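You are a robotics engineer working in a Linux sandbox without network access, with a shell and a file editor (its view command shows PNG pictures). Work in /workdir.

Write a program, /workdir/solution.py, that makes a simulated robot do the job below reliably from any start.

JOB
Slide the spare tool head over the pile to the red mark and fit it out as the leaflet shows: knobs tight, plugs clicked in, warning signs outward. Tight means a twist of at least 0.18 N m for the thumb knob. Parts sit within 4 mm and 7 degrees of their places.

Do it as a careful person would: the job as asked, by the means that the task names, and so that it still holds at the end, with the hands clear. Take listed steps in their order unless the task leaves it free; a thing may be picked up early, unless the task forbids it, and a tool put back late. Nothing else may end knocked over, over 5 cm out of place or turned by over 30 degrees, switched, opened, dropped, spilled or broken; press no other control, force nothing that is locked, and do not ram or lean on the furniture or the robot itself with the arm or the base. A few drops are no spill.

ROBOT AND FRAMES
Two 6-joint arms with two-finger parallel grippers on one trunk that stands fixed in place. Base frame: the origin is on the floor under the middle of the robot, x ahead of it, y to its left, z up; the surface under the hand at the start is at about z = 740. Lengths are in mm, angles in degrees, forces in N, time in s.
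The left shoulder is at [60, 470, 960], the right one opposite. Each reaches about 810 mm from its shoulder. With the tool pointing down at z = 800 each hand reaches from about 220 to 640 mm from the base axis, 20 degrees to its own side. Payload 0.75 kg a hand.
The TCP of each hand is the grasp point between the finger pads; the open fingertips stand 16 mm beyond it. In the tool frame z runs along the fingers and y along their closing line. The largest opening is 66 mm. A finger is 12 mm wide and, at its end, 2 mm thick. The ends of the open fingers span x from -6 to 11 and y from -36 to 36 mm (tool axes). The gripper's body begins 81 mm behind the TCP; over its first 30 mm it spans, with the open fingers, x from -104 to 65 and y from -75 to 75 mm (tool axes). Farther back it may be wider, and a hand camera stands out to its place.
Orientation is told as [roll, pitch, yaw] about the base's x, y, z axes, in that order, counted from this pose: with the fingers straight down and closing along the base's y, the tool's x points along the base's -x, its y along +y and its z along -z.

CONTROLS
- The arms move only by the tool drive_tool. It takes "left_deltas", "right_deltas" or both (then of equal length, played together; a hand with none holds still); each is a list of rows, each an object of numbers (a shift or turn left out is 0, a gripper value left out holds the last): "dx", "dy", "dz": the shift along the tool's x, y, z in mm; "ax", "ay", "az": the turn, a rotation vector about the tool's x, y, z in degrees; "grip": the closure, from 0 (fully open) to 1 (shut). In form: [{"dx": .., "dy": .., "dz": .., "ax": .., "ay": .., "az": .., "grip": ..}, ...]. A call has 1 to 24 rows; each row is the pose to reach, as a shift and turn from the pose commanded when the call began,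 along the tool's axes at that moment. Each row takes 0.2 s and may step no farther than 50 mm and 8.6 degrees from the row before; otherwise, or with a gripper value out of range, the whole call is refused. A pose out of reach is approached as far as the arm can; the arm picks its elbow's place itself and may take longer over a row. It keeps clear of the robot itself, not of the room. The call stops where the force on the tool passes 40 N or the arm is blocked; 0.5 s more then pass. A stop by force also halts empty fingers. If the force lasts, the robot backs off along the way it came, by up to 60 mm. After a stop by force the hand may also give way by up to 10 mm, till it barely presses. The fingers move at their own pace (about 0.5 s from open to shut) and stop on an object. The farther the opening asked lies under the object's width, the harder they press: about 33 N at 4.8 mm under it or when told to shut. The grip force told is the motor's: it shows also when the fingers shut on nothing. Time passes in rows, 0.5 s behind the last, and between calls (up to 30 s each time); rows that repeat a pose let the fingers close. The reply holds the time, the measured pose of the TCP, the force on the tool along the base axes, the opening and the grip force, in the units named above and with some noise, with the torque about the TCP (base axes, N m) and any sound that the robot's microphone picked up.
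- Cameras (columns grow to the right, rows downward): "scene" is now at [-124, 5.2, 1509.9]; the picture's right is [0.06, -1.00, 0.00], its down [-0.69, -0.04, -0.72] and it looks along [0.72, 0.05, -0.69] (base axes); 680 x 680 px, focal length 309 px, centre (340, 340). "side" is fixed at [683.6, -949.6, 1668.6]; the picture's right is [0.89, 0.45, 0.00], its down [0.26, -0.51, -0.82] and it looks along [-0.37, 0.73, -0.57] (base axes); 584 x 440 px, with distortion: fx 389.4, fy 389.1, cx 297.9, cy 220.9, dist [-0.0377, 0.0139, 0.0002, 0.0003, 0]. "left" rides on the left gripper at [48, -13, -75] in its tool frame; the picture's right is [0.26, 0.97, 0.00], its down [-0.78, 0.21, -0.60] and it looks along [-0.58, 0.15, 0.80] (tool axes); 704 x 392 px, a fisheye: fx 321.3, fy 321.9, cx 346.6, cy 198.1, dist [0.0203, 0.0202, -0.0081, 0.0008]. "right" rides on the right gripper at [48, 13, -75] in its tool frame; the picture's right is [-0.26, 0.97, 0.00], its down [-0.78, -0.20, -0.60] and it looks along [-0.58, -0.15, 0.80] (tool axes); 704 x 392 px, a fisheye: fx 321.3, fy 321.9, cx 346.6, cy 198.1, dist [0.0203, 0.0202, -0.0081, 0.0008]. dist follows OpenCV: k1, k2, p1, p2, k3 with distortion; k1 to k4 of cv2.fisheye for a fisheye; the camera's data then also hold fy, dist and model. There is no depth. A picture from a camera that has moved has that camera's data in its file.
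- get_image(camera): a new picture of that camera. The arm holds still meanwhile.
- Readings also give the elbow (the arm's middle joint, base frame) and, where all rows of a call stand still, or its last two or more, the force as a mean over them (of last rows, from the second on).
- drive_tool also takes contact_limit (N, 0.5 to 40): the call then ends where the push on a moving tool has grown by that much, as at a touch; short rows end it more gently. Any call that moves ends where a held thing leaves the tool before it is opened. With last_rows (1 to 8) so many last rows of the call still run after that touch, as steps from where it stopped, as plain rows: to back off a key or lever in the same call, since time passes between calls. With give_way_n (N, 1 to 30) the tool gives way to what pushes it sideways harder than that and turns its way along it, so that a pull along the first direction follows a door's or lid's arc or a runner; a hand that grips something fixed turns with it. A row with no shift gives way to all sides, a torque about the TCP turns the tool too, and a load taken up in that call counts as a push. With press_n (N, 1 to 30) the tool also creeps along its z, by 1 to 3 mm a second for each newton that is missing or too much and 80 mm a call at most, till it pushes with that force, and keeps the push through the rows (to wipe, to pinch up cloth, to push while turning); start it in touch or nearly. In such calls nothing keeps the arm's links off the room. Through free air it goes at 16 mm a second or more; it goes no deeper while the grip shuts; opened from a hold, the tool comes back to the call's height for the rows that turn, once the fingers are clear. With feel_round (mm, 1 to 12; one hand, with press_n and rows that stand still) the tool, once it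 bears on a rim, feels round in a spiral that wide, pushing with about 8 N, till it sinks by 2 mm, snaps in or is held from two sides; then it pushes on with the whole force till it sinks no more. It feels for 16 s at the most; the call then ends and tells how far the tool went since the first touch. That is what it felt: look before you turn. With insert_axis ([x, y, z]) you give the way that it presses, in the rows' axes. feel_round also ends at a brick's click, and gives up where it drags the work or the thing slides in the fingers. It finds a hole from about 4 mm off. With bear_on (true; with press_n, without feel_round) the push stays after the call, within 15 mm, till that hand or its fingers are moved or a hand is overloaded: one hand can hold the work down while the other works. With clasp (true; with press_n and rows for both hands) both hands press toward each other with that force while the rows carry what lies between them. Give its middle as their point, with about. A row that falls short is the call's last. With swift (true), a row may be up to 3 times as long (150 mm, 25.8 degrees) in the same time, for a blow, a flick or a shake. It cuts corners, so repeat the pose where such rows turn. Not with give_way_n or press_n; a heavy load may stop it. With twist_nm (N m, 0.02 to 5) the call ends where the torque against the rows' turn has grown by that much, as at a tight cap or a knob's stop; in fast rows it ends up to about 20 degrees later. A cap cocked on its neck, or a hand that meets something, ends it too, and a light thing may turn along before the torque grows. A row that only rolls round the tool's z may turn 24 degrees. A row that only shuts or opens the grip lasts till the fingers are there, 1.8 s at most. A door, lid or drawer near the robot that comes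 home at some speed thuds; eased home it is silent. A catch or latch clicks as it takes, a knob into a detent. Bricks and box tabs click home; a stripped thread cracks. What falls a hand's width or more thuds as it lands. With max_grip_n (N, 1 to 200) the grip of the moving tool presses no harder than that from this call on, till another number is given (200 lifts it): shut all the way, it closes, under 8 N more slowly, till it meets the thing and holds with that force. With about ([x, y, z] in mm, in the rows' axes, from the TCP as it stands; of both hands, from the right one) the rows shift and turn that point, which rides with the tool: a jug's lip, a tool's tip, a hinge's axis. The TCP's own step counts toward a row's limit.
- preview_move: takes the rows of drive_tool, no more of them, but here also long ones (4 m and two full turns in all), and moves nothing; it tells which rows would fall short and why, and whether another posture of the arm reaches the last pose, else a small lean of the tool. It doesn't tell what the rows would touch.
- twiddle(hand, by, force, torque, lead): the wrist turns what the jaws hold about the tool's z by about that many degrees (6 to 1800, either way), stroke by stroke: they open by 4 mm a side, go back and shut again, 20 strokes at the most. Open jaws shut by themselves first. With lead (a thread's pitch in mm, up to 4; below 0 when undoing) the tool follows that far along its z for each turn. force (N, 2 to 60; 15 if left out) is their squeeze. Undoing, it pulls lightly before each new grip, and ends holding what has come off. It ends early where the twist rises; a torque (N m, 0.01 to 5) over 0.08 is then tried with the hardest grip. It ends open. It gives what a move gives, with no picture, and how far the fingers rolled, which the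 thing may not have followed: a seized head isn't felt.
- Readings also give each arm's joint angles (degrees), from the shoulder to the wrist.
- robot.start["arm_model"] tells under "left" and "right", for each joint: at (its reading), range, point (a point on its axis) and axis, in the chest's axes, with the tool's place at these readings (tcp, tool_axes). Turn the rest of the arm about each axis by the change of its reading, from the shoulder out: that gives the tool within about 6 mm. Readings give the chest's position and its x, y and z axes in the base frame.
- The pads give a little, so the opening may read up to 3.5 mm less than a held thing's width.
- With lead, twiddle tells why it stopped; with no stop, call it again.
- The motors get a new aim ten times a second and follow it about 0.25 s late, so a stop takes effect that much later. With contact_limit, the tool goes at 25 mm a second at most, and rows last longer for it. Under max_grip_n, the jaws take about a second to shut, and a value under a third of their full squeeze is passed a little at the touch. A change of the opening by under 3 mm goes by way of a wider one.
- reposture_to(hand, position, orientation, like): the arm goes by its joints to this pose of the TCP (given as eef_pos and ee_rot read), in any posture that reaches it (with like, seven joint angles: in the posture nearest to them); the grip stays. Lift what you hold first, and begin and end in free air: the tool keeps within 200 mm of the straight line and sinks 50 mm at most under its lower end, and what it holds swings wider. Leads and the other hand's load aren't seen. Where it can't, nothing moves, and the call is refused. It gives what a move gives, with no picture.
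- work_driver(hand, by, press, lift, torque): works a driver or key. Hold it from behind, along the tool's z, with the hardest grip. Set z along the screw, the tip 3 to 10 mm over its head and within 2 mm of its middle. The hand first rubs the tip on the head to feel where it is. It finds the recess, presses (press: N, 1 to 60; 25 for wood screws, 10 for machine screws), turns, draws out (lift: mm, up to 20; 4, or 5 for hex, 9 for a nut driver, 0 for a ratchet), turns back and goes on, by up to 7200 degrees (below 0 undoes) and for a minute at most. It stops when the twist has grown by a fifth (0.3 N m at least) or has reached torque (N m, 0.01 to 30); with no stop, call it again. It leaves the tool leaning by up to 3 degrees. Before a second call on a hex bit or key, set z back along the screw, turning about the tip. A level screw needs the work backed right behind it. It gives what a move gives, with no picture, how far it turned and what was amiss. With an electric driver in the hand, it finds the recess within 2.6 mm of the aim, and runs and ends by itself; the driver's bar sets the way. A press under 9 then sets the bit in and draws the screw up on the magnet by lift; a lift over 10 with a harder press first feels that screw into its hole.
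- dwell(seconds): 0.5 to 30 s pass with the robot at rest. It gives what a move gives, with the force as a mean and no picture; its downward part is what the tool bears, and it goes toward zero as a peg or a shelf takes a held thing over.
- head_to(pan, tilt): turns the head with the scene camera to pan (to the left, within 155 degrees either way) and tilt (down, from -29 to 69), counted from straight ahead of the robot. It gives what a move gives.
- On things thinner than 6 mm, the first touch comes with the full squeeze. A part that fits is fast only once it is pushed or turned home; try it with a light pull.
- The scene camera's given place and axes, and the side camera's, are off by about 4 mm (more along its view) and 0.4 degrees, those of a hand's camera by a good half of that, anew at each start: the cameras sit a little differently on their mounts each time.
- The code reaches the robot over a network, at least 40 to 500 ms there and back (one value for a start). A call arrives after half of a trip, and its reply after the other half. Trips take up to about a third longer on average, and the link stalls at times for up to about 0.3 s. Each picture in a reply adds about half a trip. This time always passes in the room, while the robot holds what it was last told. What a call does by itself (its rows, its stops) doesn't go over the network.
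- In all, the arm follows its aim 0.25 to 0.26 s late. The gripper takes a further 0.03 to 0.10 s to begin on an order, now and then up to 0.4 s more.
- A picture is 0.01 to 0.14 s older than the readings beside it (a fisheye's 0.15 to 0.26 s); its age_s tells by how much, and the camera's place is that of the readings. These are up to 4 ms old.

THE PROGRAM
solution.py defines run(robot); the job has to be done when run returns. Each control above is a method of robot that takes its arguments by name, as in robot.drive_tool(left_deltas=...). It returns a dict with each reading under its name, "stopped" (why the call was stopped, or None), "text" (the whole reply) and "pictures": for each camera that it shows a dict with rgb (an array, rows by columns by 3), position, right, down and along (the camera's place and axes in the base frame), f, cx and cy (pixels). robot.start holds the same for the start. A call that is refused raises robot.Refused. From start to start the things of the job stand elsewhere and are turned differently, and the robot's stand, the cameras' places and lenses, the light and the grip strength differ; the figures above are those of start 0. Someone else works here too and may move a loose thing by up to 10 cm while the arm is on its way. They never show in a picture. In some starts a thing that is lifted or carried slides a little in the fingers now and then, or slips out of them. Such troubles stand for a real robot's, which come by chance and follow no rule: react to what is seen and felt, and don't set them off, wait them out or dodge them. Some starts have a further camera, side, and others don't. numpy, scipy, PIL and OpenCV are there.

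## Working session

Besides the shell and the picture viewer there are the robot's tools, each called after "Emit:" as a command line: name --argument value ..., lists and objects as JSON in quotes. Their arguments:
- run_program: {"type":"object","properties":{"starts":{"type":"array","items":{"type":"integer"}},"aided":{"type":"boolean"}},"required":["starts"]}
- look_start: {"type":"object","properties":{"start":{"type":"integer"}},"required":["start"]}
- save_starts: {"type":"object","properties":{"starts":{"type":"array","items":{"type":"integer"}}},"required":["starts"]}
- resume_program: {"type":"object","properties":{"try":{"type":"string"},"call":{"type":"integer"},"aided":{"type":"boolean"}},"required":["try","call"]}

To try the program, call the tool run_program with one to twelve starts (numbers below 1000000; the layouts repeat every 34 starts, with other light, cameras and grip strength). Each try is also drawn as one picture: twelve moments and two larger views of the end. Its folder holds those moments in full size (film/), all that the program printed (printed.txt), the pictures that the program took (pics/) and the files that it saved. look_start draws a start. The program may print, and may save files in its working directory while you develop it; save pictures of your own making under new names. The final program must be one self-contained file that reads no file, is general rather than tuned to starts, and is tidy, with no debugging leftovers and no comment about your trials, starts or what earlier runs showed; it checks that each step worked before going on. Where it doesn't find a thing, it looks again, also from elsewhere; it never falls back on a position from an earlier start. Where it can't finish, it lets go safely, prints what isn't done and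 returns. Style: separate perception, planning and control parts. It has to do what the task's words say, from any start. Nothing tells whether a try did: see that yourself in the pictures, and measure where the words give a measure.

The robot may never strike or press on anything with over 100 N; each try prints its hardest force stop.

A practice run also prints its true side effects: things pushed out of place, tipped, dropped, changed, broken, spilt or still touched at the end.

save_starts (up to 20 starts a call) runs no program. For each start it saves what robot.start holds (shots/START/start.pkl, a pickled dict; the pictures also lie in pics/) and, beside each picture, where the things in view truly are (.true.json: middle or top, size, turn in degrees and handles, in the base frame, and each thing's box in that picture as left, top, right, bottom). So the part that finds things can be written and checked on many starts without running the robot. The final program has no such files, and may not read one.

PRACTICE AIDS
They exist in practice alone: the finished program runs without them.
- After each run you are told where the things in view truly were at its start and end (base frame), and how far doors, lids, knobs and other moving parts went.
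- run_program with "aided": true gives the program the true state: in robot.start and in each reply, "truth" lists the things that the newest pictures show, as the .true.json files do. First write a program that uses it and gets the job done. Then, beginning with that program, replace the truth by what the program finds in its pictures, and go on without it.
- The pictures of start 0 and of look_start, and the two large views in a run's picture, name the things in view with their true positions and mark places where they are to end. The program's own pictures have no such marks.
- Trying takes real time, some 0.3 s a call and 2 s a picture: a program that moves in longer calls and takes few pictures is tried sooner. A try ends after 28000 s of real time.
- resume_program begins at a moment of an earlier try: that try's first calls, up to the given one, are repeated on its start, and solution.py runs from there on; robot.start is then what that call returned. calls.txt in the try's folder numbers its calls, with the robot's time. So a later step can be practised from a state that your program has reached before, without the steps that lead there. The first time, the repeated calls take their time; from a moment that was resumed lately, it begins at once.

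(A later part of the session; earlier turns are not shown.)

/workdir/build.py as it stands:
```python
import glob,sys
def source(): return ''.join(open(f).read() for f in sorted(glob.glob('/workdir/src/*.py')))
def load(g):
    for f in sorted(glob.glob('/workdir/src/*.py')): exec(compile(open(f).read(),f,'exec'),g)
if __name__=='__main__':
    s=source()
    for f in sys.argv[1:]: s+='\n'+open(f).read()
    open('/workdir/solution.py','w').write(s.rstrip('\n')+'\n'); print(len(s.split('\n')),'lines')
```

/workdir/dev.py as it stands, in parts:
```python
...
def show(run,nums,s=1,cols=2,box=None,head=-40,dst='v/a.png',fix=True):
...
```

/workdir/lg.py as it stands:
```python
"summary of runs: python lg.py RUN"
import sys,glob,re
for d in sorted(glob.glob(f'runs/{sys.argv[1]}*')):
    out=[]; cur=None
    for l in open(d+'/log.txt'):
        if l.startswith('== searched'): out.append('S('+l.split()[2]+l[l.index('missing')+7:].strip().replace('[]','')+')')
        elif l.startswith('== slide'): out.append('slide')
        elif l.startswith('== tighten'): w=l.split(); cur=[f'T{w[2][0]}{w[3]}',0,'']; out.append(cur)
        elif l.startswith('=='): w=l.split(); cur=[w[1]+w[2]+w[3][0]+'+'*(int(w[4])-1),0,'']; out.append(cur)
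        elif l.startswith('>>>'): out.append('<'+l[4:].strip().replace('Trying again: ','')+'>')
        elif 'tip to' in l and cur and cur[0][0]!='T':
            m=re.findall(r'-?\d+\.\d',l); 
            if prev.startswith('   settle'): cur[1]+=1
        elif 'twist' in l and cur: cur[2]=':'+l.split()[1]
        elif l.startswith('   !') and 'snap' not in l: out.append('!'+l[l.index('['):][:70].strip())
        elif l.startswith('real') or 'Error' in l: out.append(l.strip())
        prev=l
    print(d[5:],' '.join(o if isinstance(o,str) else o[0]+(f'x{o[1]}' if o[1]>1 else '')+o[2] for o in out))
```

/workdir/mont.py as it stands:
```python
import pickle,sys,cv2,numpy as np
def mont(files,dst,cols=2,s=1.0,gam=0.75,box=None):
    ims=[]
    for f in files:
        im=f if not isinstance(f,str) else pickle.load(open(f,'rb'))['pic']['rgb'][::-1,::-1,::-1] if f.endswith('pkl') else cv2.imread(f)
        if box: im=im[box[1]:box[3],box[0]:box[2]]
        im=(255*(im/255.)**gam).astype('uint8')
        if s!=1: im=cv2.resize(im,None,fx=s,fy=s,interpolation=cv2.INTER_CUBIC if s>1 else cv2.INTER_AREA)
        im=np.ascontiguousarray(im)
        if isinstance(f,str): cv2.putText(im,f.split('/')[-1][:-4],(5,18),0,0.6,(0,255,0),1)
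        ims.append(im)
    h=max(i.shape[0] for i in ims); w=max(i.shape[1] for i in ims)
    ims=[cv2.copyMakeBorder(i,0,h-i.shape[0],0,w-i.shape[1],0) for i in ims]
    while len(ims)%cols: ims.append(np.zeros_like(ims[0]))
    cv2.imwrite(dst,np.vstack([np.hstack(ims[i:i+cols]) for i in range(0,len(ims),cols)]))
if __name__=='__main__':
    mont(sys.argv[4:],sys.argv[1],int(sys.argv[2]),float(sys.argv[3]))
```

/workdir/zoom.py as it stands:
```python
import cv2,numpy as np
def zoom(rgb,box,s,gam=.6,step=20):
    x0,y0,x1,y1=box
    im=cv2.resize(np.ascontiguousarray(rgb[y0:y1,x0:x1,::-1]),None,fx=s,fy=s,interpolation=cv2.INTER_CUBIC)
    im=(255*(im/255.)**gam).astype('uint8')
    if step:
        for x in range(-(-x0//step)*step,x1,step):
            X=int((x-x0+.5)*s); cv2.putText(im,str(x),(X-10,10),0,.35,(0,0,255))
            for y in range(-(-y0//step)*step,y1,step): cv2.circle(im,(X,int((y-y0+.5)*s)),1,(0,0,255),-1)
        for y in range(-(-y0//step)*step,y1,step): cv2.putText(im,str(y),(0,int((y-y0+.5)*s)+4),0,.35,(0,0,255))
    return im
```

```bash
cd /workdir && cat src/20_models.py src/22_fixture.py src/30_bench.py; cat dev.py
```

```text
# =============================================================================
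# Models: the hand, the fixture and the parts
# =============================================================================

SIDES = ("left", "right")
OPENING = 66.0
PINCH = vec(2.5, 0, 6)          # the middle of the pads, in the tool's frame
FINGERTIP = 15.6                # the z of the fingers' ends


def outward(side):
    """The sense of y toward an arm's own side."""
    return 1 if side == "left" else -1


def make_finger():
    """The finger on the tool's +y side, at an opening of 0."""
    finger = Body(3.0)
    finger.hull(vec((7.7, 0.3, 15.6), (-2, 0.2, 15.2), (7.5, 1.2, 15.6), (-2, 1.2, 15.2),
                    (19, 5.8, -40), (19.2, 24.3, -40), (-27, 7, -52), (-23, 25, -42),
                    (19, 8, -60), (19, 26, -60), (-22, 8, -60), (-22, 26, -60)))
    finger.hull(vec(*[(x, y, z) for x, z in ((18, -39), (25, -45), (27.3, -51), (25, -57), (18, -61))
                      for y in (1.7 - 0.103 * z, 26.2)]))
    finger.box((-21, 19), (8, 26.2), (-82, -60), edges=False)
    finger.lines([(19, 5.8, -39.7), (7.7, 0.3, 15.6), (-2, 0.2, 15.0), (-25.5, 6.7, -48.5)])
    finger.lines([(7.5, 1.1, 15.8), (19.2, 24.3, -40)])
    return finger


def make_palm():
    """The left gripper's body with its two cameras; the right one is its mirror image."""
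    palm = Body(10.0)
    palm.hull(vec(*[(x, side * y, z) for x, y in ((21, 75), (-27, 75), (-37, 20))
                    for side in (1, -1) for z in (-101, -80)]))
    palm.hull(vec(*[(x, y, z) for x, z in ((20, -100), (42, -79), (55, -69), (65, -83), (52, -94))
                    for y in (-25, -4)]))
    palm.hull(vec(*[(x, y, z) for x, z in ((-30, -112), (-64, -117), (-103, -101), (-112, -123),
                                           (-70, -143), (-30, -130)) for y in (-22, 22)]))
    palm.box((-32, 20), (-22, 22), (-150, -101)).box((-26, 26), (-27, 27), (-215, -150))
    return palm


FINGER, PALM = make_finger(), make_palm()
FINGER_SKIN = FINGER.skin(6.0)
PALM_SKINS = {"left": PALM.skin(11.0)}
PALM_SKINS["right"] = PALM_SKINS["left"] * (1, -1, 1)


def fingers_at(tool, width):
    """Both fingers as (body, pose); the second one is the mirror image of the first."""
    return [(FINGER, tool @ pose((0, side * width / 2, 0), np.diag([1, side, 1]))) for side in (1, -1)]


def hand_at(side, tool, width):
    return fingers_at(tool, width) + [(PALM, tool @ pose(rotation=np.diag([1, outward(side), 1])))]


def finger_skins(width):
    return np.vstack([apply(where, FINGER_SKIN) for _, where in fingers_at(np.eye(4), width)])


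# The fixture, about the table point under the head. The frame and the racks are
# given about the head's first place, with x ahead and y to the left.
TRAVEL = 40.0                   # of the head, toward -y, from its first place to the mark
PLATE_TOP, CARRIAGE_TOP, STUD_TOP = 100.0, 111.9, 115.0
HANDLE = vec(46, 30, 138)


def make_head():
    head = Body(4.0)
    head.box((-70, 15.9), (-140, 140), (86, PLATE_TOP))
    head.box((16, 78.8), (-54.9, 54.9), (86, CARRIAGE_TOP), edges=False)
    head.rectangle((16, 78.8), (-54.9, 54.9), CARRIAGE_TOP).circle(46, -30, CARRIAGE_TOP, 4.3)
    head.lines([(70.3, 4, 114.6), (84.8, 0, 114.6), (70.3, -4, 114.6)], True)
    head.lathe([(7, CARRIAGE_TOP, "steel"), (7, 122.2, "steel"), (10.1, 122.2, "red"), (11.9, 126.3, "red"),
                (11.9, 147.6, "red"), (8.9, 152.2, "red")], *HANDLE[:2])
    for side in (1, -1):
        for x, y, radius in ((-8, 74, 13.4), (-10, 24, 10.4), (-58, 22, 4.3)):
            head.circle(x, side * y, PLATE_TOP, radius)
        head.rectangle((-20.9, -11.1), (side * 112.1, side * 133.9), PLATE_TOP)
        head.lathe([(2.4, PLATE_TOP, "steel"), (2.4, STUD_TOP, "steel")], -58.1, side * 86)
        clip = [(-36 + x, side * y) for x, y in ((-7.4, 38.2), (-2.8, 38.2), (-2.8, 46.3), (2.8, 46.3),
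                                                 (2.8, 38.2), (7.4, 38.2), (7.4, 50.9), (-7.4, 50.9))]
        for a, b in ((0, 2), (3, 5), (7, 3), (2, 6)):
            head.box(*zip(clip[a], clip[b]), (PLATE_TOP, 113.9), edges=False)
        for z in (PLATE_TOP, 113.9):
            head.lines([(*corner, z) for corner in clip], True)
        for corner in clip:
            head.lines([(*corner, PLATE_TOP), (*corner, 113.9)])
    return head


def make_frame():
    frame, middle = Body(9.0), -TRAVEL / 2

    def across(half):
        return middle - half, middle + half

    frame.box((-89.5, 95.5), across(204), (0, 9.8))
    frame.box((-64.9, 50.6), across(170), (9.8, 45.6))
    frame.box((78.3, 100.3), across(198.1), (108, 112.6))
    for side in (1, -1):
        frame.box((18.8, 99.3), (middle + side * 182.7, middle + side * 197.3), (9.8, 107.2))
    for x in (31, 62):
        frame.box((x - 5, x + 5), across(182), (91, 101), edges=False)
    frame.step = 4.0
    return frame.lines([(99.5, 9 - TRAVEL, 112.8), (83.3, -TRAVEL, 112.8), (99.5, -9 - TRAVEL, 112.8)])


def make_racks():
    racks = Body(9.0)
    racks.box((-20, 100), (-440.2, -270.2), (0, 15.5))
    racks.box((-130.2, 89.4), (230.2, 400.4), (0, 27.7))
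    return racks


HEAD, FRAME, RACKS = make_head(), make_frame(), make_racks()

# The leaflet leans back on a prop. Till it has been seen, the hands keep out of all its room.
LEAFLET = Body(9.0).hull(vec(*[(x, y, z) for y in (-210, 210) for x, z in ((0, 0), (132, 265), (136, 0))]))
LEAFLET.lines([(0, -210, 0), (0, 210, 0), (132, 210, 265), (132, -210, 265)], True)
LEAFLET_ROOM = Body(10.0).hull(vec(*[(x, y, z) for y in (-370, 190)
                                     for x, z in ((110, 0), (240, 270), (430, 270), (430, 0))]))

LANE_XS, LANE_END = (95, 185), 225      # the lane behind the frame; its ends count from the frame's middle
TABLE_XS, TABLE_YS = (-240, 300), (-570, 555)       # the part of the table that is searched

# In the base frame: the robot's trunk, and the table's height.
TRUNK = Body(10.0).box((-200, 125), (-650, 650), (840, 925), edges=False)
TRUNK.box((-200, 200), (-160, 160), (0, 880), edges=False)
TABLE_TOP = 740.0


class Part:
    """One part, with the best belief of its pose."""

    def __init__(self, kind, where):
        self.kind, self.pose = kind, where
        self.seat = None            # the number of its place, once it is fitted
        self.fast = False           # whether it has clicked in, or been turned tight
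        self.mishaps = {side: np.zeros(len(kind.grasps)) for side in SIDES}     # by hand and grasp

    @property
    def thing(self):
        return self.kind.body, self.pose

    @property
    def middle(self):
        return apply(self.pose, self.kind.middle)

    @property
    def upright(self):
        return bool(self.pose[2, 2] > 0.97)

    @property
    def shows_yaw(self):
        return bool(not self.kind.round or abs(self.pose[2, 2]) < 0.97)


class Bench:
    """What is known of the work, in the fixture's frame. A thing is a (body, pose)."""

    def __init__(self, base):
        self.base = base            # the robot's base
        self.head = np.eye(4)
        self.leaflet = LEAFLET_ROOM, np.eye(4)
        self.parts = []

    def fixture(self):
        return [(HEAD, self.head), (FRAME, np.eye(4)), (RACKS, np.eye(4))]

    def part_things(self, *but):
        return [part.thing for part in self.parts if part not in but]

    def things(self, *but):
        return self.fixture() + self.part_things(*but)

    def grounded(self, points):
        """The points, moved onto what a loose part can rest on there: the table, the racks and the like."""
        points = points * (1, 1, 0)
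        for body, where in self.fixture():
            for corners in body.hull_corners[:2]:
                low, high = apply(where, [corners.min(0), corners.max(0)])
                points[((points > low) & (points < high))[..., :2].all(-1) & (points[..., 2] < high[2]), 2] = high[2]
        return points

    def depth(self, kind, where):
        """How far a part's foot is under the ground about it, as in a hole or a slot."""
        skin = apply(where, kind.skin)
        foot = skin[skin[:, 2] < skin[:, 2].min() + 0.2].mean(0, keepdims=True)
        return (self.grounded(foot) - foot)[0, 2]

    def settled(self, kind, where, steepest):
        """The pose, lowered and tilted by up to some angle, at which a part rests on the ground."""
        skin, ahead = apply(where, kind.skin), heading(where[:3, 2])
        centre = skin.mean(0)
        tilts = [0 * UP]
        if np.ptp(self.grounded(skin)[:, 2]) > 0:
            tilts += [angle * rot_z(ahead + aside)[:, 0]
                      for angle in range(5, steepest + 1, 5) for aside in range(0, 360, 45)]
        points = (skin - centre) @ Rotation.from_rotvec(tilts, degrees=True).as_matrix().swapaxes(1, 2) + centre
        lifts = (self.grounded(points) - points)[..., 2].max(1)
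        least = (lifts + 0.03 * np.linalg.norm(tilts, axis=1)).argmin()
        return nudged(where, np.r_[lifts[least] * UP, tilts[least]], centre)

    def ground(self, spacing):
        x, y = np.meshgrid(np.arange(*TABLE_XS, spacing), np.arange(*TABLE_YS, spacing), indexing="ij")
        return self.grounded(np.stack([x, y, 0.0 * x], -1))

    def move_head(self, distance):
        """The head has moved along its rails, and the fitted parts with it."""
        self.head = shifted(self.head, (0, distance, 0))
        for part in self.parts:
            if part.seat is not None:
                part.pose = shifted(part.pose, (0, distance, 0))

    @property
    def head_miss(self):
        """What the head has to move along y to stand at the mark."""
        return -TRAVEL - self.head[1, 3]

    def seat(self, kind, number):
        return self.head @ kind.seats[number]

    def loose(self, kind):
        return [part for part in self.parts if part.kind is kind and part.seat is None]

    def missing(self, kind):
        return len(kind.seats) - sum(part.kind is kind for part in self.parts)

    def free_seats(self, kind):
        taken = [part.seat for part in self.parts if part.kind is kind]
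        return [number for number in range(len(kind.seats)) if number not in taken]
import build,pickle,os,sys,time,glob,json
build.load(globals())
from zoom import zoom
from mont import mont
np.set_printoptions(suppress=True,precision=2,linewidth=170)
R0=np.diag([-1.,1,-1])
def cap(f):
    d=pickle.load(open(f,'rb')); v=View(d['pic']); v.state=d['state']; v.side=d['side']; v.truth=d.get('truth'); v.width=v.state[v.side+'_width']
    v.rtool=pose(v.state[v.side+'_eef_pos'],Rotation.from_euler('xyz',v.state[v.side+'_ee_rot'],degrees=True).as_matrix()@R0)
    v.mount=inverse(v.rtool)@v.read_pose; v.name=os.path.basename(f)[:-4]
    return v
def overlay(v,sets,box=(0,0,704,392),s=2,gam=.7,flip=True,step=0):
    box=[int(b) for b in box]; box=[max(box[0],0),max(box[1],0),min(box[2],704),min(box[3],392)]
    im=zoom(v.rgb,box,s,gam,step)
    for P,c in zip(sets,[(0,255,0),(255,0,255),(0,0,255),(255,255,0),(0,255,255)]*9):
        for u in (v.project(P) if P.shape[-1]==3 else P): cv2.circle(im,tuple(((u-box[:2]+.5)*s*16-8).astype(int)),int(12 if s<3 else 16 if s<5 else 28),c,-1,cv2.LINE_AA,4)
    return np.ascontiguousarray(im[::-1,::-1]) if flip else im
def around(v,P,m=15):
    u=v.project(P); return (*(u.min(0)-m),*(u.max(0)+m))
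def sheet(ims,dst='v/a.png',cols=2): mont(ims,dst,cols,1,1)
def load(f):
    d=pickle.load(open(f,'rb')); P=d['pose']
    v=View(dict(rgb=d['rgb'],f=d['focal'][0],fy=d['focal'][1],cx=d['centre'][0],cy=d['centre'][1],dist=d['warp'],right=P[:3,0],down=P[:3,1],along=P[:3,2],position=P[:3,3]),d['width']); v.mount=d['mount']; v.d=d; v.name=os.path.basename(f)[:-4]; return v
def caps(run,pat=''): return [load(f) for f in sorted(glob.glob(f'runs/{run}*/cap/*{pat}*.pkl'))]
BYNAME={k.name:k for k in KINDS}
def show(run,nums,s=1,cols=2,box=None,head=-40,dst='v/a.png',fix=True):
    ims=[]
    for v in caps(run):
        if int(v.name[:3]) not in nums: continue
        sets=[np.zeros((0,3))]*2
        th=[(BYNAME[v.d['kind']].body,v.d['where'])] if 'kind' in v.d else []
        if fix: sets=[visible_edges(v,[(HEAD,pose((0,head,0)))],v.fingers()+th)[0],visible_edges(v,[(FRAME,np.eye(4)),(RACKS,np.eye(4))],v.fingers()+th+[(HEAD,pose((0,head,0)))])[0]]
        if th: sets.append(visible_edges(v,th,v.fingers())[0])
        im=overlay(v,sets,box or (0,0,704,392),s=s); cv2.putText(im,v.name,(5,18),0,.6,(0,255,255),2); ims.append(im)
    sheet(ims,dst,cols)
```

```bash
cd /workdir && sed -n '/== sg 0 left 1 g 181 1\/-45 50/,+12p' runs/044_start12/log.txt | cut -c1-200; echo; sed -n '/g 172 0\/-47 57\/9 cost 16.7 t 1297/,+10p' runs/044_start0/log.txt | cut -c1-200; echo;  sed -n '/g 53 52\/90/,+60p' runs/044_start12/log.txt | cut -c1-200; grep -n "" runs/044_start12/calls.txt | awk -F'[ ,]+' 'NR>395 && NR<470' | cut -c1-140 | head -5
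```

```text
== sg 0 left 1 g 181 1/-45 50/-101 cost 18.4 t 671.0
   TRUTH sucker guard [-179.   98.   -0.] 90
   [123] pre [-0.1 -0.0 -0.3 -0.1 0.0 0.0] 0.88 182 cam (0.61, 140)
   [124] pre [0.0 0.2 -0.5 0.1 -0.1 -0.1] 0.81 181 cam (0.52, 96)
   squeeze 5 47.7
   grip left 47.0 22.2 [-7.0, 5.2, 3.8]
   ! left 682.2 ['stopped in row 3 (left hand): the held thing left the tool; the commanded pose is now the measured one']
>>> Trying again: the sucker guard slipped out of the left hand.
   TRUTH sucker guard [-183.   93.   -0.] 90
== searched 21 145 842.7 rg[5 -310 0] rg[5 -400 0] bn[-141 454 0] bn[-169 228 0] vv[150 192 0] fs[-203 -95 0] ls[-184 314 0] ls[-58 416 0] tk[-142 -510 0] tk[-160 -180 0] sg[-194 70 2]L missing ['fs']
== sg 0 right 1 g 53 50/16 50/90 cost 18.7 t 842.7
== sg 0 left 1 g 181 0/-42 40/-123 cost 18.7 t 842.7
   [146] pre [-0.8 0.2 0.7 0.1 0.9 -0.7] 0.88 182 cam (0.59, 132)

== sg 0 left 1 g 172 0/-47 57/9 cost 16.7 t 1297.7
   [201] pre [-0.1 -0.3 -0.3 -0.1 0.9 -0.2] 0.98 124 cam (0.69, 160)
   [202] pre [-0.3 0.5 -0.4 -0.3 -0.0 0.1] 0.97 126 cam (0.76, 70)
   squeeze 5 48.1
   grip left 47.0 30.9 [-6.2, 11.2, 11.3]
   ! left 1317.0 ['stopped in row 5 (left hand): the held thing left the tool; the commanded pose is now the measured one']
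>>> Trying again: the sucker guard slipped out of the left hand.
== searched 3 205 1334.3 rg[5 -310 0] rg[5 -400 0] bn[-150 50 0] bn[158 104 0] vv[-137 -38 0] fs[-61 208 0] fs[-33 474 0] ls[128 289 0] ls[269 196 0] tk[-168 -238 0] tk[182 -320 0] sg[-175 128 2]L mis
== sg 0 right 1 g 52 38/-13 40/90 cost 16.7 t 1334.3
== sg 0 left 1 g 172 0/-47 57/9 cost 16.7 t 1334.3
   [206] pre [-0.3 0.1 -0.3 -0.1 0.9 0.6] 0.97 127 cam (0.7, 171)

== sg 0 right 1 g 53 52/90 50/90 cost 8.7 t 413.2
   [68] pre [-0.6 -0.0 0.0 0.0 0.0 -0.2] 0.66 136 cam None
   [69] pre [-0.5 0.6 0.0 0.0 0.0 0.3] 0.83 89 cam None
   squeeze 5 7.2
   squeeze 8 6.0
   squeeze 12 5.8
   squeeze 18 5.4
   grip right 5.4 23.0 [8.6, -0.4, -8.3]
   [70] held [-1.6 0.2 1.7 0.4 1.9 -0.3] 0.87 97 cam 0.54 w 3.0
   [71] held [6.7 0.0 7.4 0.3 1.4 -0.4] 0.27 126 cam 0.54 w 3.0
   [72] held [7.9 0.4 11.4 1.1 24.9 -0.9] 0.37 82 cam 0.54 w 3.0
   [73] held [-0.2 -0.1 1.6 -0.3 4.0 0.0] 0.77 100 cam 0.74 w 3.0
   [74] held [0.0 -0.0 0.4 0.2 -0.2 -0.2] 0.78 97 cam 0.75 w 3.0
   settle [0.0 0.0 16.9] [1.4 0.4 0.4]
   settle [0.0 0.0 16.9] [-0.9 0.4 0.2]
   tip to [0.0 0.0 8.9] [2.3 0.3 13.6] [18.5, 10.7, 7.9]
   [75] held [-0.3 -0.2 0.3 -0.8 1.2 0.2] 0.79 93 cam 0.76 w 3.0
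   tip to [0.0 0.0 17.9] [0.1 -2.0 16.5] [-12.8, -7.1, -3.7]
   tip to [0.0 0.0 24.9] [-1.0 0.2 25.3] [-7.4, -4.3, -5.6]
   [76] held [-0.0 0.0 0.5 0.2 0.1 -0.3] 0.76 99 cam 0.76 w 3.0
   [77] held [-0.0 0.0 0.1 0.1 0.1 0.0] 0.79 99 cam 0.73 w 3.0
   settle [0.0 0.0 16.9] [-0.4 -0.0 -0.4]
   settle [0.0 0.0 16.9] [0.0 0.1 -0.1]
   tip to [0.0 0.0 8.9] [0.2 2.5 12.0] [7.3, 3.7, 4.6]
   [78] held [0.2 -0.1 0.1 -0.1 -0.7 -0.0] 0.78 93 cam 0.75 w 3.0
   tip to [0.0 0.0 17.9] [-0.8 1.6 20.4] [-11.7, -6.1, -4.0]
   tip to [1.0 0.0 24.9] [2.8 -1.6 26.9] [-7.6, -2.3, -4.5]
   [79] held [-0.1 0.1 -0.1 0.2 0.4 -0.0] 0.75 99 cam 0.74 w 3.0
   settle [1.0 0.0 16.9] [-0.8 -0.7 -2.3]
   settle [1.0 0.0 16.9] [1.6 0.3 2.6]
   tip to [1.0 0.0 8.9] [2.3 1.5 14.2] [11.2, 4.3, 5.6]
   [80] held [-0.0 -0.1 -0.1 -0.2 0.1 0.1] 0.75 94 cam 0.75 w 3.0
   tip to [1.0 0.0 17.9] [-1.8 0.3 15.7] [-7.7, -3.2, -5.0]
   tip to [0.5 0.9 24.9] [-0.2 1.8 25.4] [-10.7, -5.2, -4.0]
   [81] held [-0.0 0.0 0.4 0.3 -0.3 -0.2] 0.79 98 cam 0.74 w 3.0
   settle [0.5 0.9 16.9] [-0.6 -0.8 -1.1]
   settle [0.5 0.9 16.9] [-1.7 0.6 -0.6]
   tip to [0.5 0.9 8.9] [1.8 1.2 12.8] [-17.7, -10.8, 2.2]
   [82] held [0.2 -0.0 -0.4 -0.1 -0.4 0.1] 0.77 96 cam 0.75 w 3.0
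   tip to [0.5 0.9 17.9] [0.1 1.6 19.5] [-9.2, -5.2, -6.1]
   tip to [-0.5 0.9 24.9] [-0.1 1.3 27.8] [14.9, 9.3, -5.0]
   [83] held [-0.2 0.0 0.1 0.1 0.6 0.0] 0.78 98 cam 0.75 w 3.0
   settle [-0.5 0.9 16.9] [-1.3 0.8 -1.6]
   settle [-0.5 0.9 16.9] [1.3 -0.6 1.2]
   tip to [-0.5 0.9 8.9] [0.7 2.0 13.4] [6.2, 1.8, 6.0]
   [84] held [0.1 -0.0 -0.2 -0.1 -0.3 0.1] 0.72 92 cam 0.75 w 3.0
   tip to [-0.5 0.9 17.9] [-0.1 -0.1 18.5] [-14.4, -8.5, -1.9]
   tip to [-1.0 0.0 24.9] [-1.4 0.4 24.4] [-5.9, -3.6, -6.8]
   [85] held [-0.1 -0.0 -0.0 0.0 0.3 -0.1] 0.77 98 cam 0.76 w 3.0
   settle [-1.0 0.0 16.9] [-0.3 -0.6 -0.8]
   settle [-1.0 0.0 16.9] [1.1 0.9 3.2]
   tip to [-1.0 0.0 8.9] [-0.8 2.6 12.7] [5.3, 3.6, 4.9]
   [86] held [0.1 -0.0 -0.1 -0.0 -0.3 0.1] 0.75 87 cam 0.75 w 3.0
   tip to [-1.0 0.0 17.9] [-1.2 1.0 20.4] [-12.8, -5.7, -2.9]
   tip to [-0.5 -0.9 24.9] [1.0 -2.5 25.7] [-8.1, -3.5, -5.8]
   [87] held [-0.1 0.0 0.3 0.1 0.2 -0.2] 0.78 98 cam 0.74 w 3.0
   settle [-0.5 -0.9 16.9] [-0.7 0.5 0.0]
   settle [-0.5 -0.9 16.9] [-2.6 -1.0 -4.3]
   tip to [-0.5 -0.9 8.9] [-2.7 -0.5 13.0] [-10.6, -7.7, 4.8]
   [88] held [0.0 0.1 -0.8 -0.2 -0.0 0.5] 0.74 84 cam 0.76 w 3.0
   tip to [-0.5 -0.9 17.9] [-3.3 -1.4 13.2] [-11.1, -7.4, 0.4]
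396:396 585.0 s get_image
397:397 586.3 s drive_tool
398:398 587.4 s drive_tool
399:399 587.5 s get_image
400:400 588.9 s drive_tool
```

```bash
cd /workdir && ls runs | tr '\n' ' ' | cut -c1-3000; echo; for r in 031 032 033 034 035; do python lg.py $r 2>/dev/null | cut -c1-520; done
```

```text
002_start0 003_start18 004_start6 005_start0 006_start6 007_start17 007_start2 007_start9 008_start2 009_start2 010_start10 011_start10 012_start10 013_start10 014_start10 015_start10 016_start10 017_start10 018_start10 019_start13 019_start3 019_start9 020_start10 021_start1 021_start13 021_start3 022_start10 023_start10 023_start3 024_start10 025_start10 026_start10 027_start12 028_start0 028_start11 028_start16 028_start17 028_start2 028_start4 028_start6 028_start7 029_start10 029_start13 029_start15 029_start3 030_start10 030_start13 030_start15 030_start3 031_start13 031_start18 031_start3 031_start5 031_start8 031_start9 032_start1 032_start14 032_start16 032_start17 032_start19 032_start2 032_start6 032_start8 037_start0 037_start11 037_start12 037_start19 037_start4 037_start7 038_start11 038_start19 038_start4 038_start7 039_start4 039_start7 040_start11 040_start12 040_start4 040_start7 043_start0 043_start11 043_start12 043_start4 043_start7 044_start0 044_start11 044_start12 044_start4 044_start7 

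031_start13 S(26) slide ss1l ss0r tk0r Tr0:0.41 tk1rx4 Tl0:0.46 ls1l ls0l fs1l fs0r vv0l bn0r bn1r slide sg0r rg0r rg1r slide <The head stands at the mark and is fitted out.> real time 1040 robot 1032.1
031_start18 S(26) slide ss1l ss0r tk0r Tr0:0.37 tk1r Tl0:0.45 ls1l ls0l fs1l fs0l vv0r bn0r bn1l sg0r rg0r rg1r+ rg1l <The head stands at the mark and is fitted out.> real time 1058 robot 1148.8
031_start3 S(26) slide ss0r square0r ss1r+ ss1l tk0r Tr12:0.42 tk1l Tl0:0.48 ls1l ls0l fs1l fs0l !['heard: thud', 'stopped in row 9 (left hand): the held thing left the <the forwarding sucker slipped out of the left hand.> S(3) fs0l vv0l bn1l slide bn0l sg0rx8 rg0r rg1r+ rg1lx4 <the rear guide has slid too far in the fingers.> rg1l <the rear guide is not where it was.> S(3) <Not done: 1 x rear guide not fitted.> real time 1401 robot 1677.1
031_start5 S(26) slide ss0r ss1r+ ss1l tk0r Tr0:0.5 tk1l Tl0:0.57 ls1l ls0l fs1l fs0r vv0l bn0l bn1l <the blower nozzle is not where it was.> S(3) bn1l sg0r rg0r rg1r+ rg1l <The head stands at the mark and is fitted out.> real time 1121 robot 1214.9
031_start8 S(26) slide ss0r square0r ss1rx2 square0r tk1r Tr0:0.6 tk0r Tr0:0.66 ls0l+ ls0r ls1l+ ls1r fs0r fs1l+ fs1r vv0r bn1r bn0r sg0r rg0rx2 rg1rx8 <the rear guide has slid too far in the fingers.> rg1r <the rear guide is not where it was.> S(3) <Not done: 1 x rear guide not fitted.> real time 1309 robot 1468.3
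031_start9 S(26) slide ss0r ss1r square0l tk0r Tr0:0.35 tk1l Tl0:0.25 ls1l ls0l fs0r !['heard: thud', 'stopped in row 9 (right hand): the held thing left th <the forwarding sucker slipped out of the right hand.> !['heard: thud'] S(21['fs']) fs1l <Not done: 1 x forwarding sucker not fitted; 1 x vacuum valve not fitted; 2 x blower nozzle not fitted; 1 x sucker guard not fitted; 2 x rear guide not fitted.> real time 947 robot 1057.4
032_start1 S(26) slide ss0r ss1r square0l tk0r Tr0:0.46 tk1r Tl24:0.47 ls1l ls0l fs1l fs0l+ fs0r vv0r bn0r slide bn1l slide sg0rx5 rg0rx2 rg1r+ rg1lx4 <The head stands at the mark and is fitted out.> real time 1763 robot 1897.9
032_start14 S(26) slide ss0r ss1l tk0r Tl12:0.4 tk1l Tl0:0.53 ls1l ls0l fs1l fs0l vv0l bn1l bn0l <the blower nozzle is not where it was.> S(3) bn0l <the blower nozzle is not where it was.> S(3) bn0l <the blower nozzle is not where it was.> S(3) bn0l sg0r rg0r rg1r+ rg1lx7 <The head stands at the mark and is fitted out.> real time 1799 robot 1910.3
032_start16 S(26) slide ss1r ss0r square0r tk0r Tr0:0.35 tk1r Tl12:0.6 ls1l ls0lx2 fs1l fs0l+ fs0r vv0l <the vacuum valve is not where it was.> S(3) bn1lx2 bn0l <Not done: 1 x vacuum valve not fitted; 1 x sucker guard not fitted; 2 x rear guide not fitted.> real time 1208 robot 1268.9
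032_start17 
032_start19 S(26) slide ss0r ss1r <the sheet separator was missed by the fingers.> S(3) ss1r+ ss1r tk1r Tr0:0.48 tk0r Tr0:0.48 ls1r ls0r fs1l fs0l+ !['stopped in row 10 (left hand): the held thing left the tool; the com <the forwarding sucker slipped out of the left hand.> S(21['fs']) <Not done: 1 x forwarding sucker not fitted; 1 x vacuum valve not fitted; 2 x blower nozzle not fitted; 1 x sucker guard not fitted; 2 x rear guide not fitted.> real time 1159 robot 1360.8
032_start2 S(26) slide ss0r square0r ss1l tk0r Tr0:0.45 tk1rx2 Tl0:0.53 ls1l ls0l fs1l fs0l+ <the forwarding sucker is not where it was.> S(3) fs0l+ <the forwarding sucker is not where it was.> S(3) fs0l+ <the forwarding sucker was missed by the fingers.> S(3) fs0l+ <the forwarding sucker is not where it was.> S(3) fs0l+ fs0r vv0l bn0lx5 bn1l sg0rx2 rg0r rg1r+ rg1l <The head stands at the mark and is fitted out.> real time 1780 robot 1824.0
032_start6 S(29) slide ss0r ss1r tk0r Tr0:0.47 tk1r Tl0:0.48 ls1l ls0r fs1l fs0l vv0l+ vv0r bn0r bn1r sg0r rg0r rg1r+ rg1l <The head stands at the mark and is fitted out.> real time 1464 robot 1518.1
032_start8 S(26) slide ss0r square0r ss1r tk1r Tr0:0.48 tk0r Tr0:0.56 ls0l+ ls1r ls0l+ ls0r fs0r fs1l+ fs1r vv0r <the vacuum valve is not where it was.> S(3) vv0r bn1r bn0rx2 sg0r rg0rx2 rg1rx2 <The head stands at the mark and is fitted out.> real time 1640 robot 1741.2
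```

```bash
cd /workdir && sed -n '/== ss 0 right 1 g 218/,+26p' runs/044_start0/log.txt | cut -c1-200; grep -n "ss\b.*g 2[0-9][0-9]\|ss\b.*g 3[0-9][0-9]\|ss .* g 1[0-9][0-9]" -A3 runs/04[034]_start[07]/log.txt runs/03[2789]_start{19,7}/log.txt 2>/dev/null | grep "== ss\|grip\|>>>" | cut -c1-140 | head -40; python - <<'E'
from dev import *
show('044_start0',[47,48,49,50,51,52],dst='v/a.png',head=-40)
E
```

```text
== ss 0 right 1 g 218 28/-25 20/90 cost 7.1 t 293.4
   [47] pre [0.1 -0.6 0.0 0.0 0.0 -0.5] 0.66 232 cam None
   [48] pre [-0.3 0.2 0.0 0.0 0.0 -0.2] 0.63 264 cam None
   squeeze 5 26.9
   grip right 26.2 31.1 [-16.2, -9.0, 1.8]
   [49] held [0.5 0.2 -1.9 0.7 -0.1 -1.0] 0.14 241 cam None w 26.2
   [50] held [1.0 0.3 -0.7 0.9 -0.1 -0.2] 0.66 254 cam None w 26.2
   [51] held [0.4 0.0 1.1 -0.2 -0.9 -2.1] 0.25 249 cam None w 26.2
   [52] held [-0.0 -0.1 0.1 0.0 0.2 -0.1] 0.64 254 cam 0.61 w 26.2
   ! right 321.5 ['stopped in row 1 (right hand): the held thing left the tool; the commanded pose is now the measured one']
   TRUTH sheet separator [-140. -190.   11.] 91
   TRUTH thumb knob [-179. -237.   13.] 0
   HEAD moved 13.0 to -26.5
   [53] seated ss [0.3 0.7 -2.8 0.6 0.1 -0.2] z 31.9 0.18 71 cam 0.68
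   [54] seated ss [-4.0 0.3 -0.1 0.3 3.4 0.2] z 34.6 0.07 304 cam 0.76
   [55] seated ss [-2.2 -0.1 2.2 -0.2 2.0 -0.0] z 36.9 0.11 307 cam 0.76
   [56] seated ss [-1.7 0.3 -0.3 0.4 1.5 -0.2] z 34.4 0.06 300 cam 0.77
   [57] seated ss [-2.6 0.3 1.5 0.2 2.3 -0.1] z 36.2 0.1 308 cam 0.76
>>> Trying again: the sheet separator is not in its seat.
== searched 3 60 355.5 rg[5 -310 0] rg[5 -400 0] sg[-162 144 3]L bn[-150 50 0] bn[158 104 0] vv[-137 -38 0] fs[-61 208 0] fs[-33 474 0] ls[128 289 0] ls[269 196 0] tk[-168 -238 0] tk[182 -320 0] ss[-9
== slide left 20/-40 t 355.5
   squeeze 20 23.7
   HEAD moved -13.1 to -39.6
== ss 0 right 3 g 330 12/-145 1/-45 cost 16.5 t 379.4
   [61] pre [-0.3 -1.0 0.1 0.1 0.2 -0.4] 0.75 113 cam None
   [62] pre [0.9 -0.5 0.5 -0.7 0.1 -0.6] 0.77 117 cam None
   squeeze 5 28.1
runs/043_start0/log.txt:39:== ss 0 right 1 g 220 40/-0 40/90 cost 6.1 t 286.2
runs/043_start7/log.txt:48:== ss 0 right 1 g 217 23/-70 10/90 cost 9.7 t 341.4
runs/044_start0/log.txt:39:== ss 0 right 1 g 218 28/-25 20/90 cost 7.1 t 293.4
runs/044_start0/log.txt:62:== ss 0 right 3 g 330 12/-145 1/-45 cost 16.5 t 379.4
runs/044_start0/log.txt:73:== ss 0 right 2 g 241 50/91 40/-0 cost 15.0 t 426.2
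runs/044_start0/log.txt:85:== ss 0 right 2 g 295 38/132 50/130 cost 8.0 t 482.0
runs/044_start0/log.txt:91:== ss 0 right 2 g 243 22/-46 60/-50 cost 7.0 t 529.7
runs/044_start0/log.txt:97:== ss 0 right 3 g 165 3/140 3/45 cost 16.0 t 580.8
runs/044_start0/log.txt:105:== ss 0 right 3 g 165 3/172 3/45 cost 12.6 t 626.0
runs/044_start0/log.txt:113:== ss 0 right 2 g 161 36/45 80/140 cost 9.5 t 671.9
runs/044_start0/log.txt:317:== ss 0 right 2 g 210 31/-173 60/130 cost 9.4 t 1036.1
runs/044_start0/log.txt:323:== ss 0 right 3 g 332 19/-172 19/-45 cost 12.6 t 1095.2
runs/044_start0/log.txt:331:== ss 0 right 2 g 242 41/-36 50/-0 cost 7.1 t 1147.4
runs/044_start7/log.txt:54:== ss 0 right 1 g 216 20/-90 0/90 cost 9.7 t 389.9
runs/037_start7/log.txt:39:== ss 0 right 1 g 216 20/-92 0/90 cost 9.9 t 310.8
```

View /workdir/v/a.png

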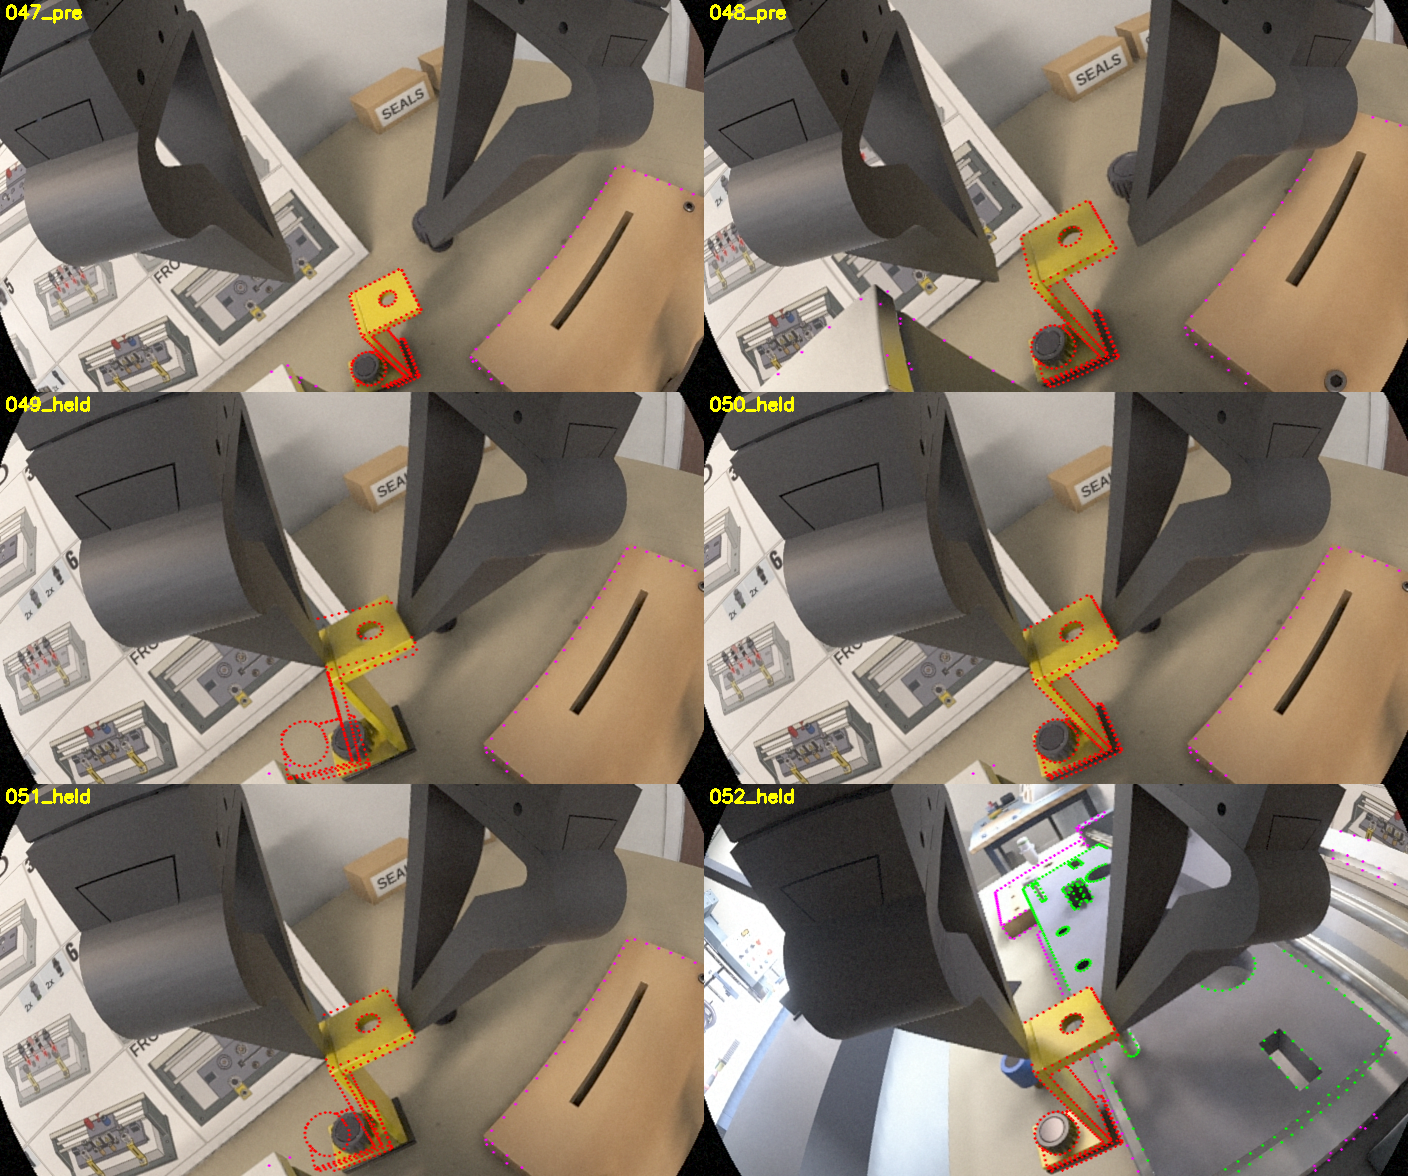

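```bash
cd /workdir && sed -n '62,112p' runs/044_start0/log.txt | grep -v searched | cut -c1-150; python - <<'E'
from dev import *
show('044_start0',[61,62,66,67,71,72,76,77],dst='v/a.png',head=-40,fix=False)
E
```

```text
== ss 0 right 3 g 330 12/-145 1/-45 cost 16.5 t 379.4
   [61] pre [-0.3 -1.0 0.1 0.1 0.2 -0.4] 0.75 113 cam None
   [62] pre [0.9 -0.5 0.5 -0.7 0.1 -0.6] 0.77 117 cam None
   squeeze 5 28.1
   squeeze 8 27.7
   squeeze 12 27.7
   squeeze 18 27.5
>>> Trying again: the sheet separator was missed by the fingers.
   TRUTH sheet separator [-136. -232.   12.] 91
   TRUTH thumb knob [-183. -240.   13.] 0
== ss 0 right 2 g 241 50/91 40/-0 cost 15.0 t 426.2
   [66] pre [-0.4 0.6 0.1 0.2 0.3 -0.3] 0.68 243 cam (0.69, 189)
   [67] pre [-1.6 1.3 -0.2 -0.1 -0.1 -3.7] 0.68 260 cam (0.67, 134)
   squeeze 5 30.0
   ! right 460.0 ['stopped in row 1 (right hand): the held thing left the tool; the commanded pose is now the measured one']
   squeeze 8 18.9
   squeeze 12 0.0
   squeeze 18 0.0
>>> Trying again: the sheet separator was missed by the fingers.
   TRUTH sheet separator [-136. -238.   12.] 91
   TRUTH thumb knob [-208. -265.   14.] 90
== ss 0 right 2 g 295 38/132 50/130 cost 8.0 t 482.0
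   [71] pre [-2.4 4.0 0.2 3.5 -3.9 0.5] 0.49 222 cam (0.52, 83)
   TRUTH sheet separator [-149. -235.   12.] 91
   [72] pre [-0.4 -1.0 0.1 0.5 -0.4 1.7] 0.1 192 cam None
>>> Trying again: the sheet separator is not where it was.
== ss 0 right 2 g 243 22/-46 60/-50 cost 7.0 t 529.7
   [76] pre [-4.9 1.3 -1.7 -2.2 -0.1 4.9] 0.47 104 cam (0.63, 67)
   TRUTH sheet separator [-150. -218.   14.] 117
   [77] pre [1.3 0.7 2.3 3.0 1.5 -1.4] 0.33 112 cam None
>>> Trying again: the sheet separator is not where it was.
== ss 0 right 3 g 165 3/140 3/45 cost 16.0 t 580.8
   [81] pre [0.5 1.3 -1.2 -2.5 2.2 -0.5] 0.79 90 cam (0.83, 180)
   [82] pre [1.0 0.5 0.8 -0.3 0.8 0.3] 0.82 100 cam None
   squeeze 5 24.6
   ! right 606.6 ['stopped in row 2 (right hand): the held thing left the tool; the commanded pose is now the measured one']
>>> Trying again: the sheet separator was missed by the fingers.
   TRUTH sheet separator [-154. -193.   14.] 117
== ss 0 right 3 g 165 3/172 3/45 cost 12.6 t 626.0
   [86] pre [-0.4 -0.3 0.0 -0.3 -0.3 -0.6] 0.84 104 cam None
   [87] pre [2.0 -1.2 -1.9 2.0 3.2 0.1] 0.77 110 cam None
   squeeze 5 23.7
   grip right 23.1 30.7 [-3.3, -4.2, -1.3]
   [88] held [-0.9 0.4 -0.6 -0.1 0.9 0.1] 0.74 88 cam None w 23.1
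   [89] held [-1.5 -0.4 2.0 1.2 4.3 0.9] 0.83 89 cam 0.64 w 23.1
   [90] held [-0.2 -0.1 0.3 -0.1 0.3 0.1] 0.76 89 cam 0.69 w 23.1
```

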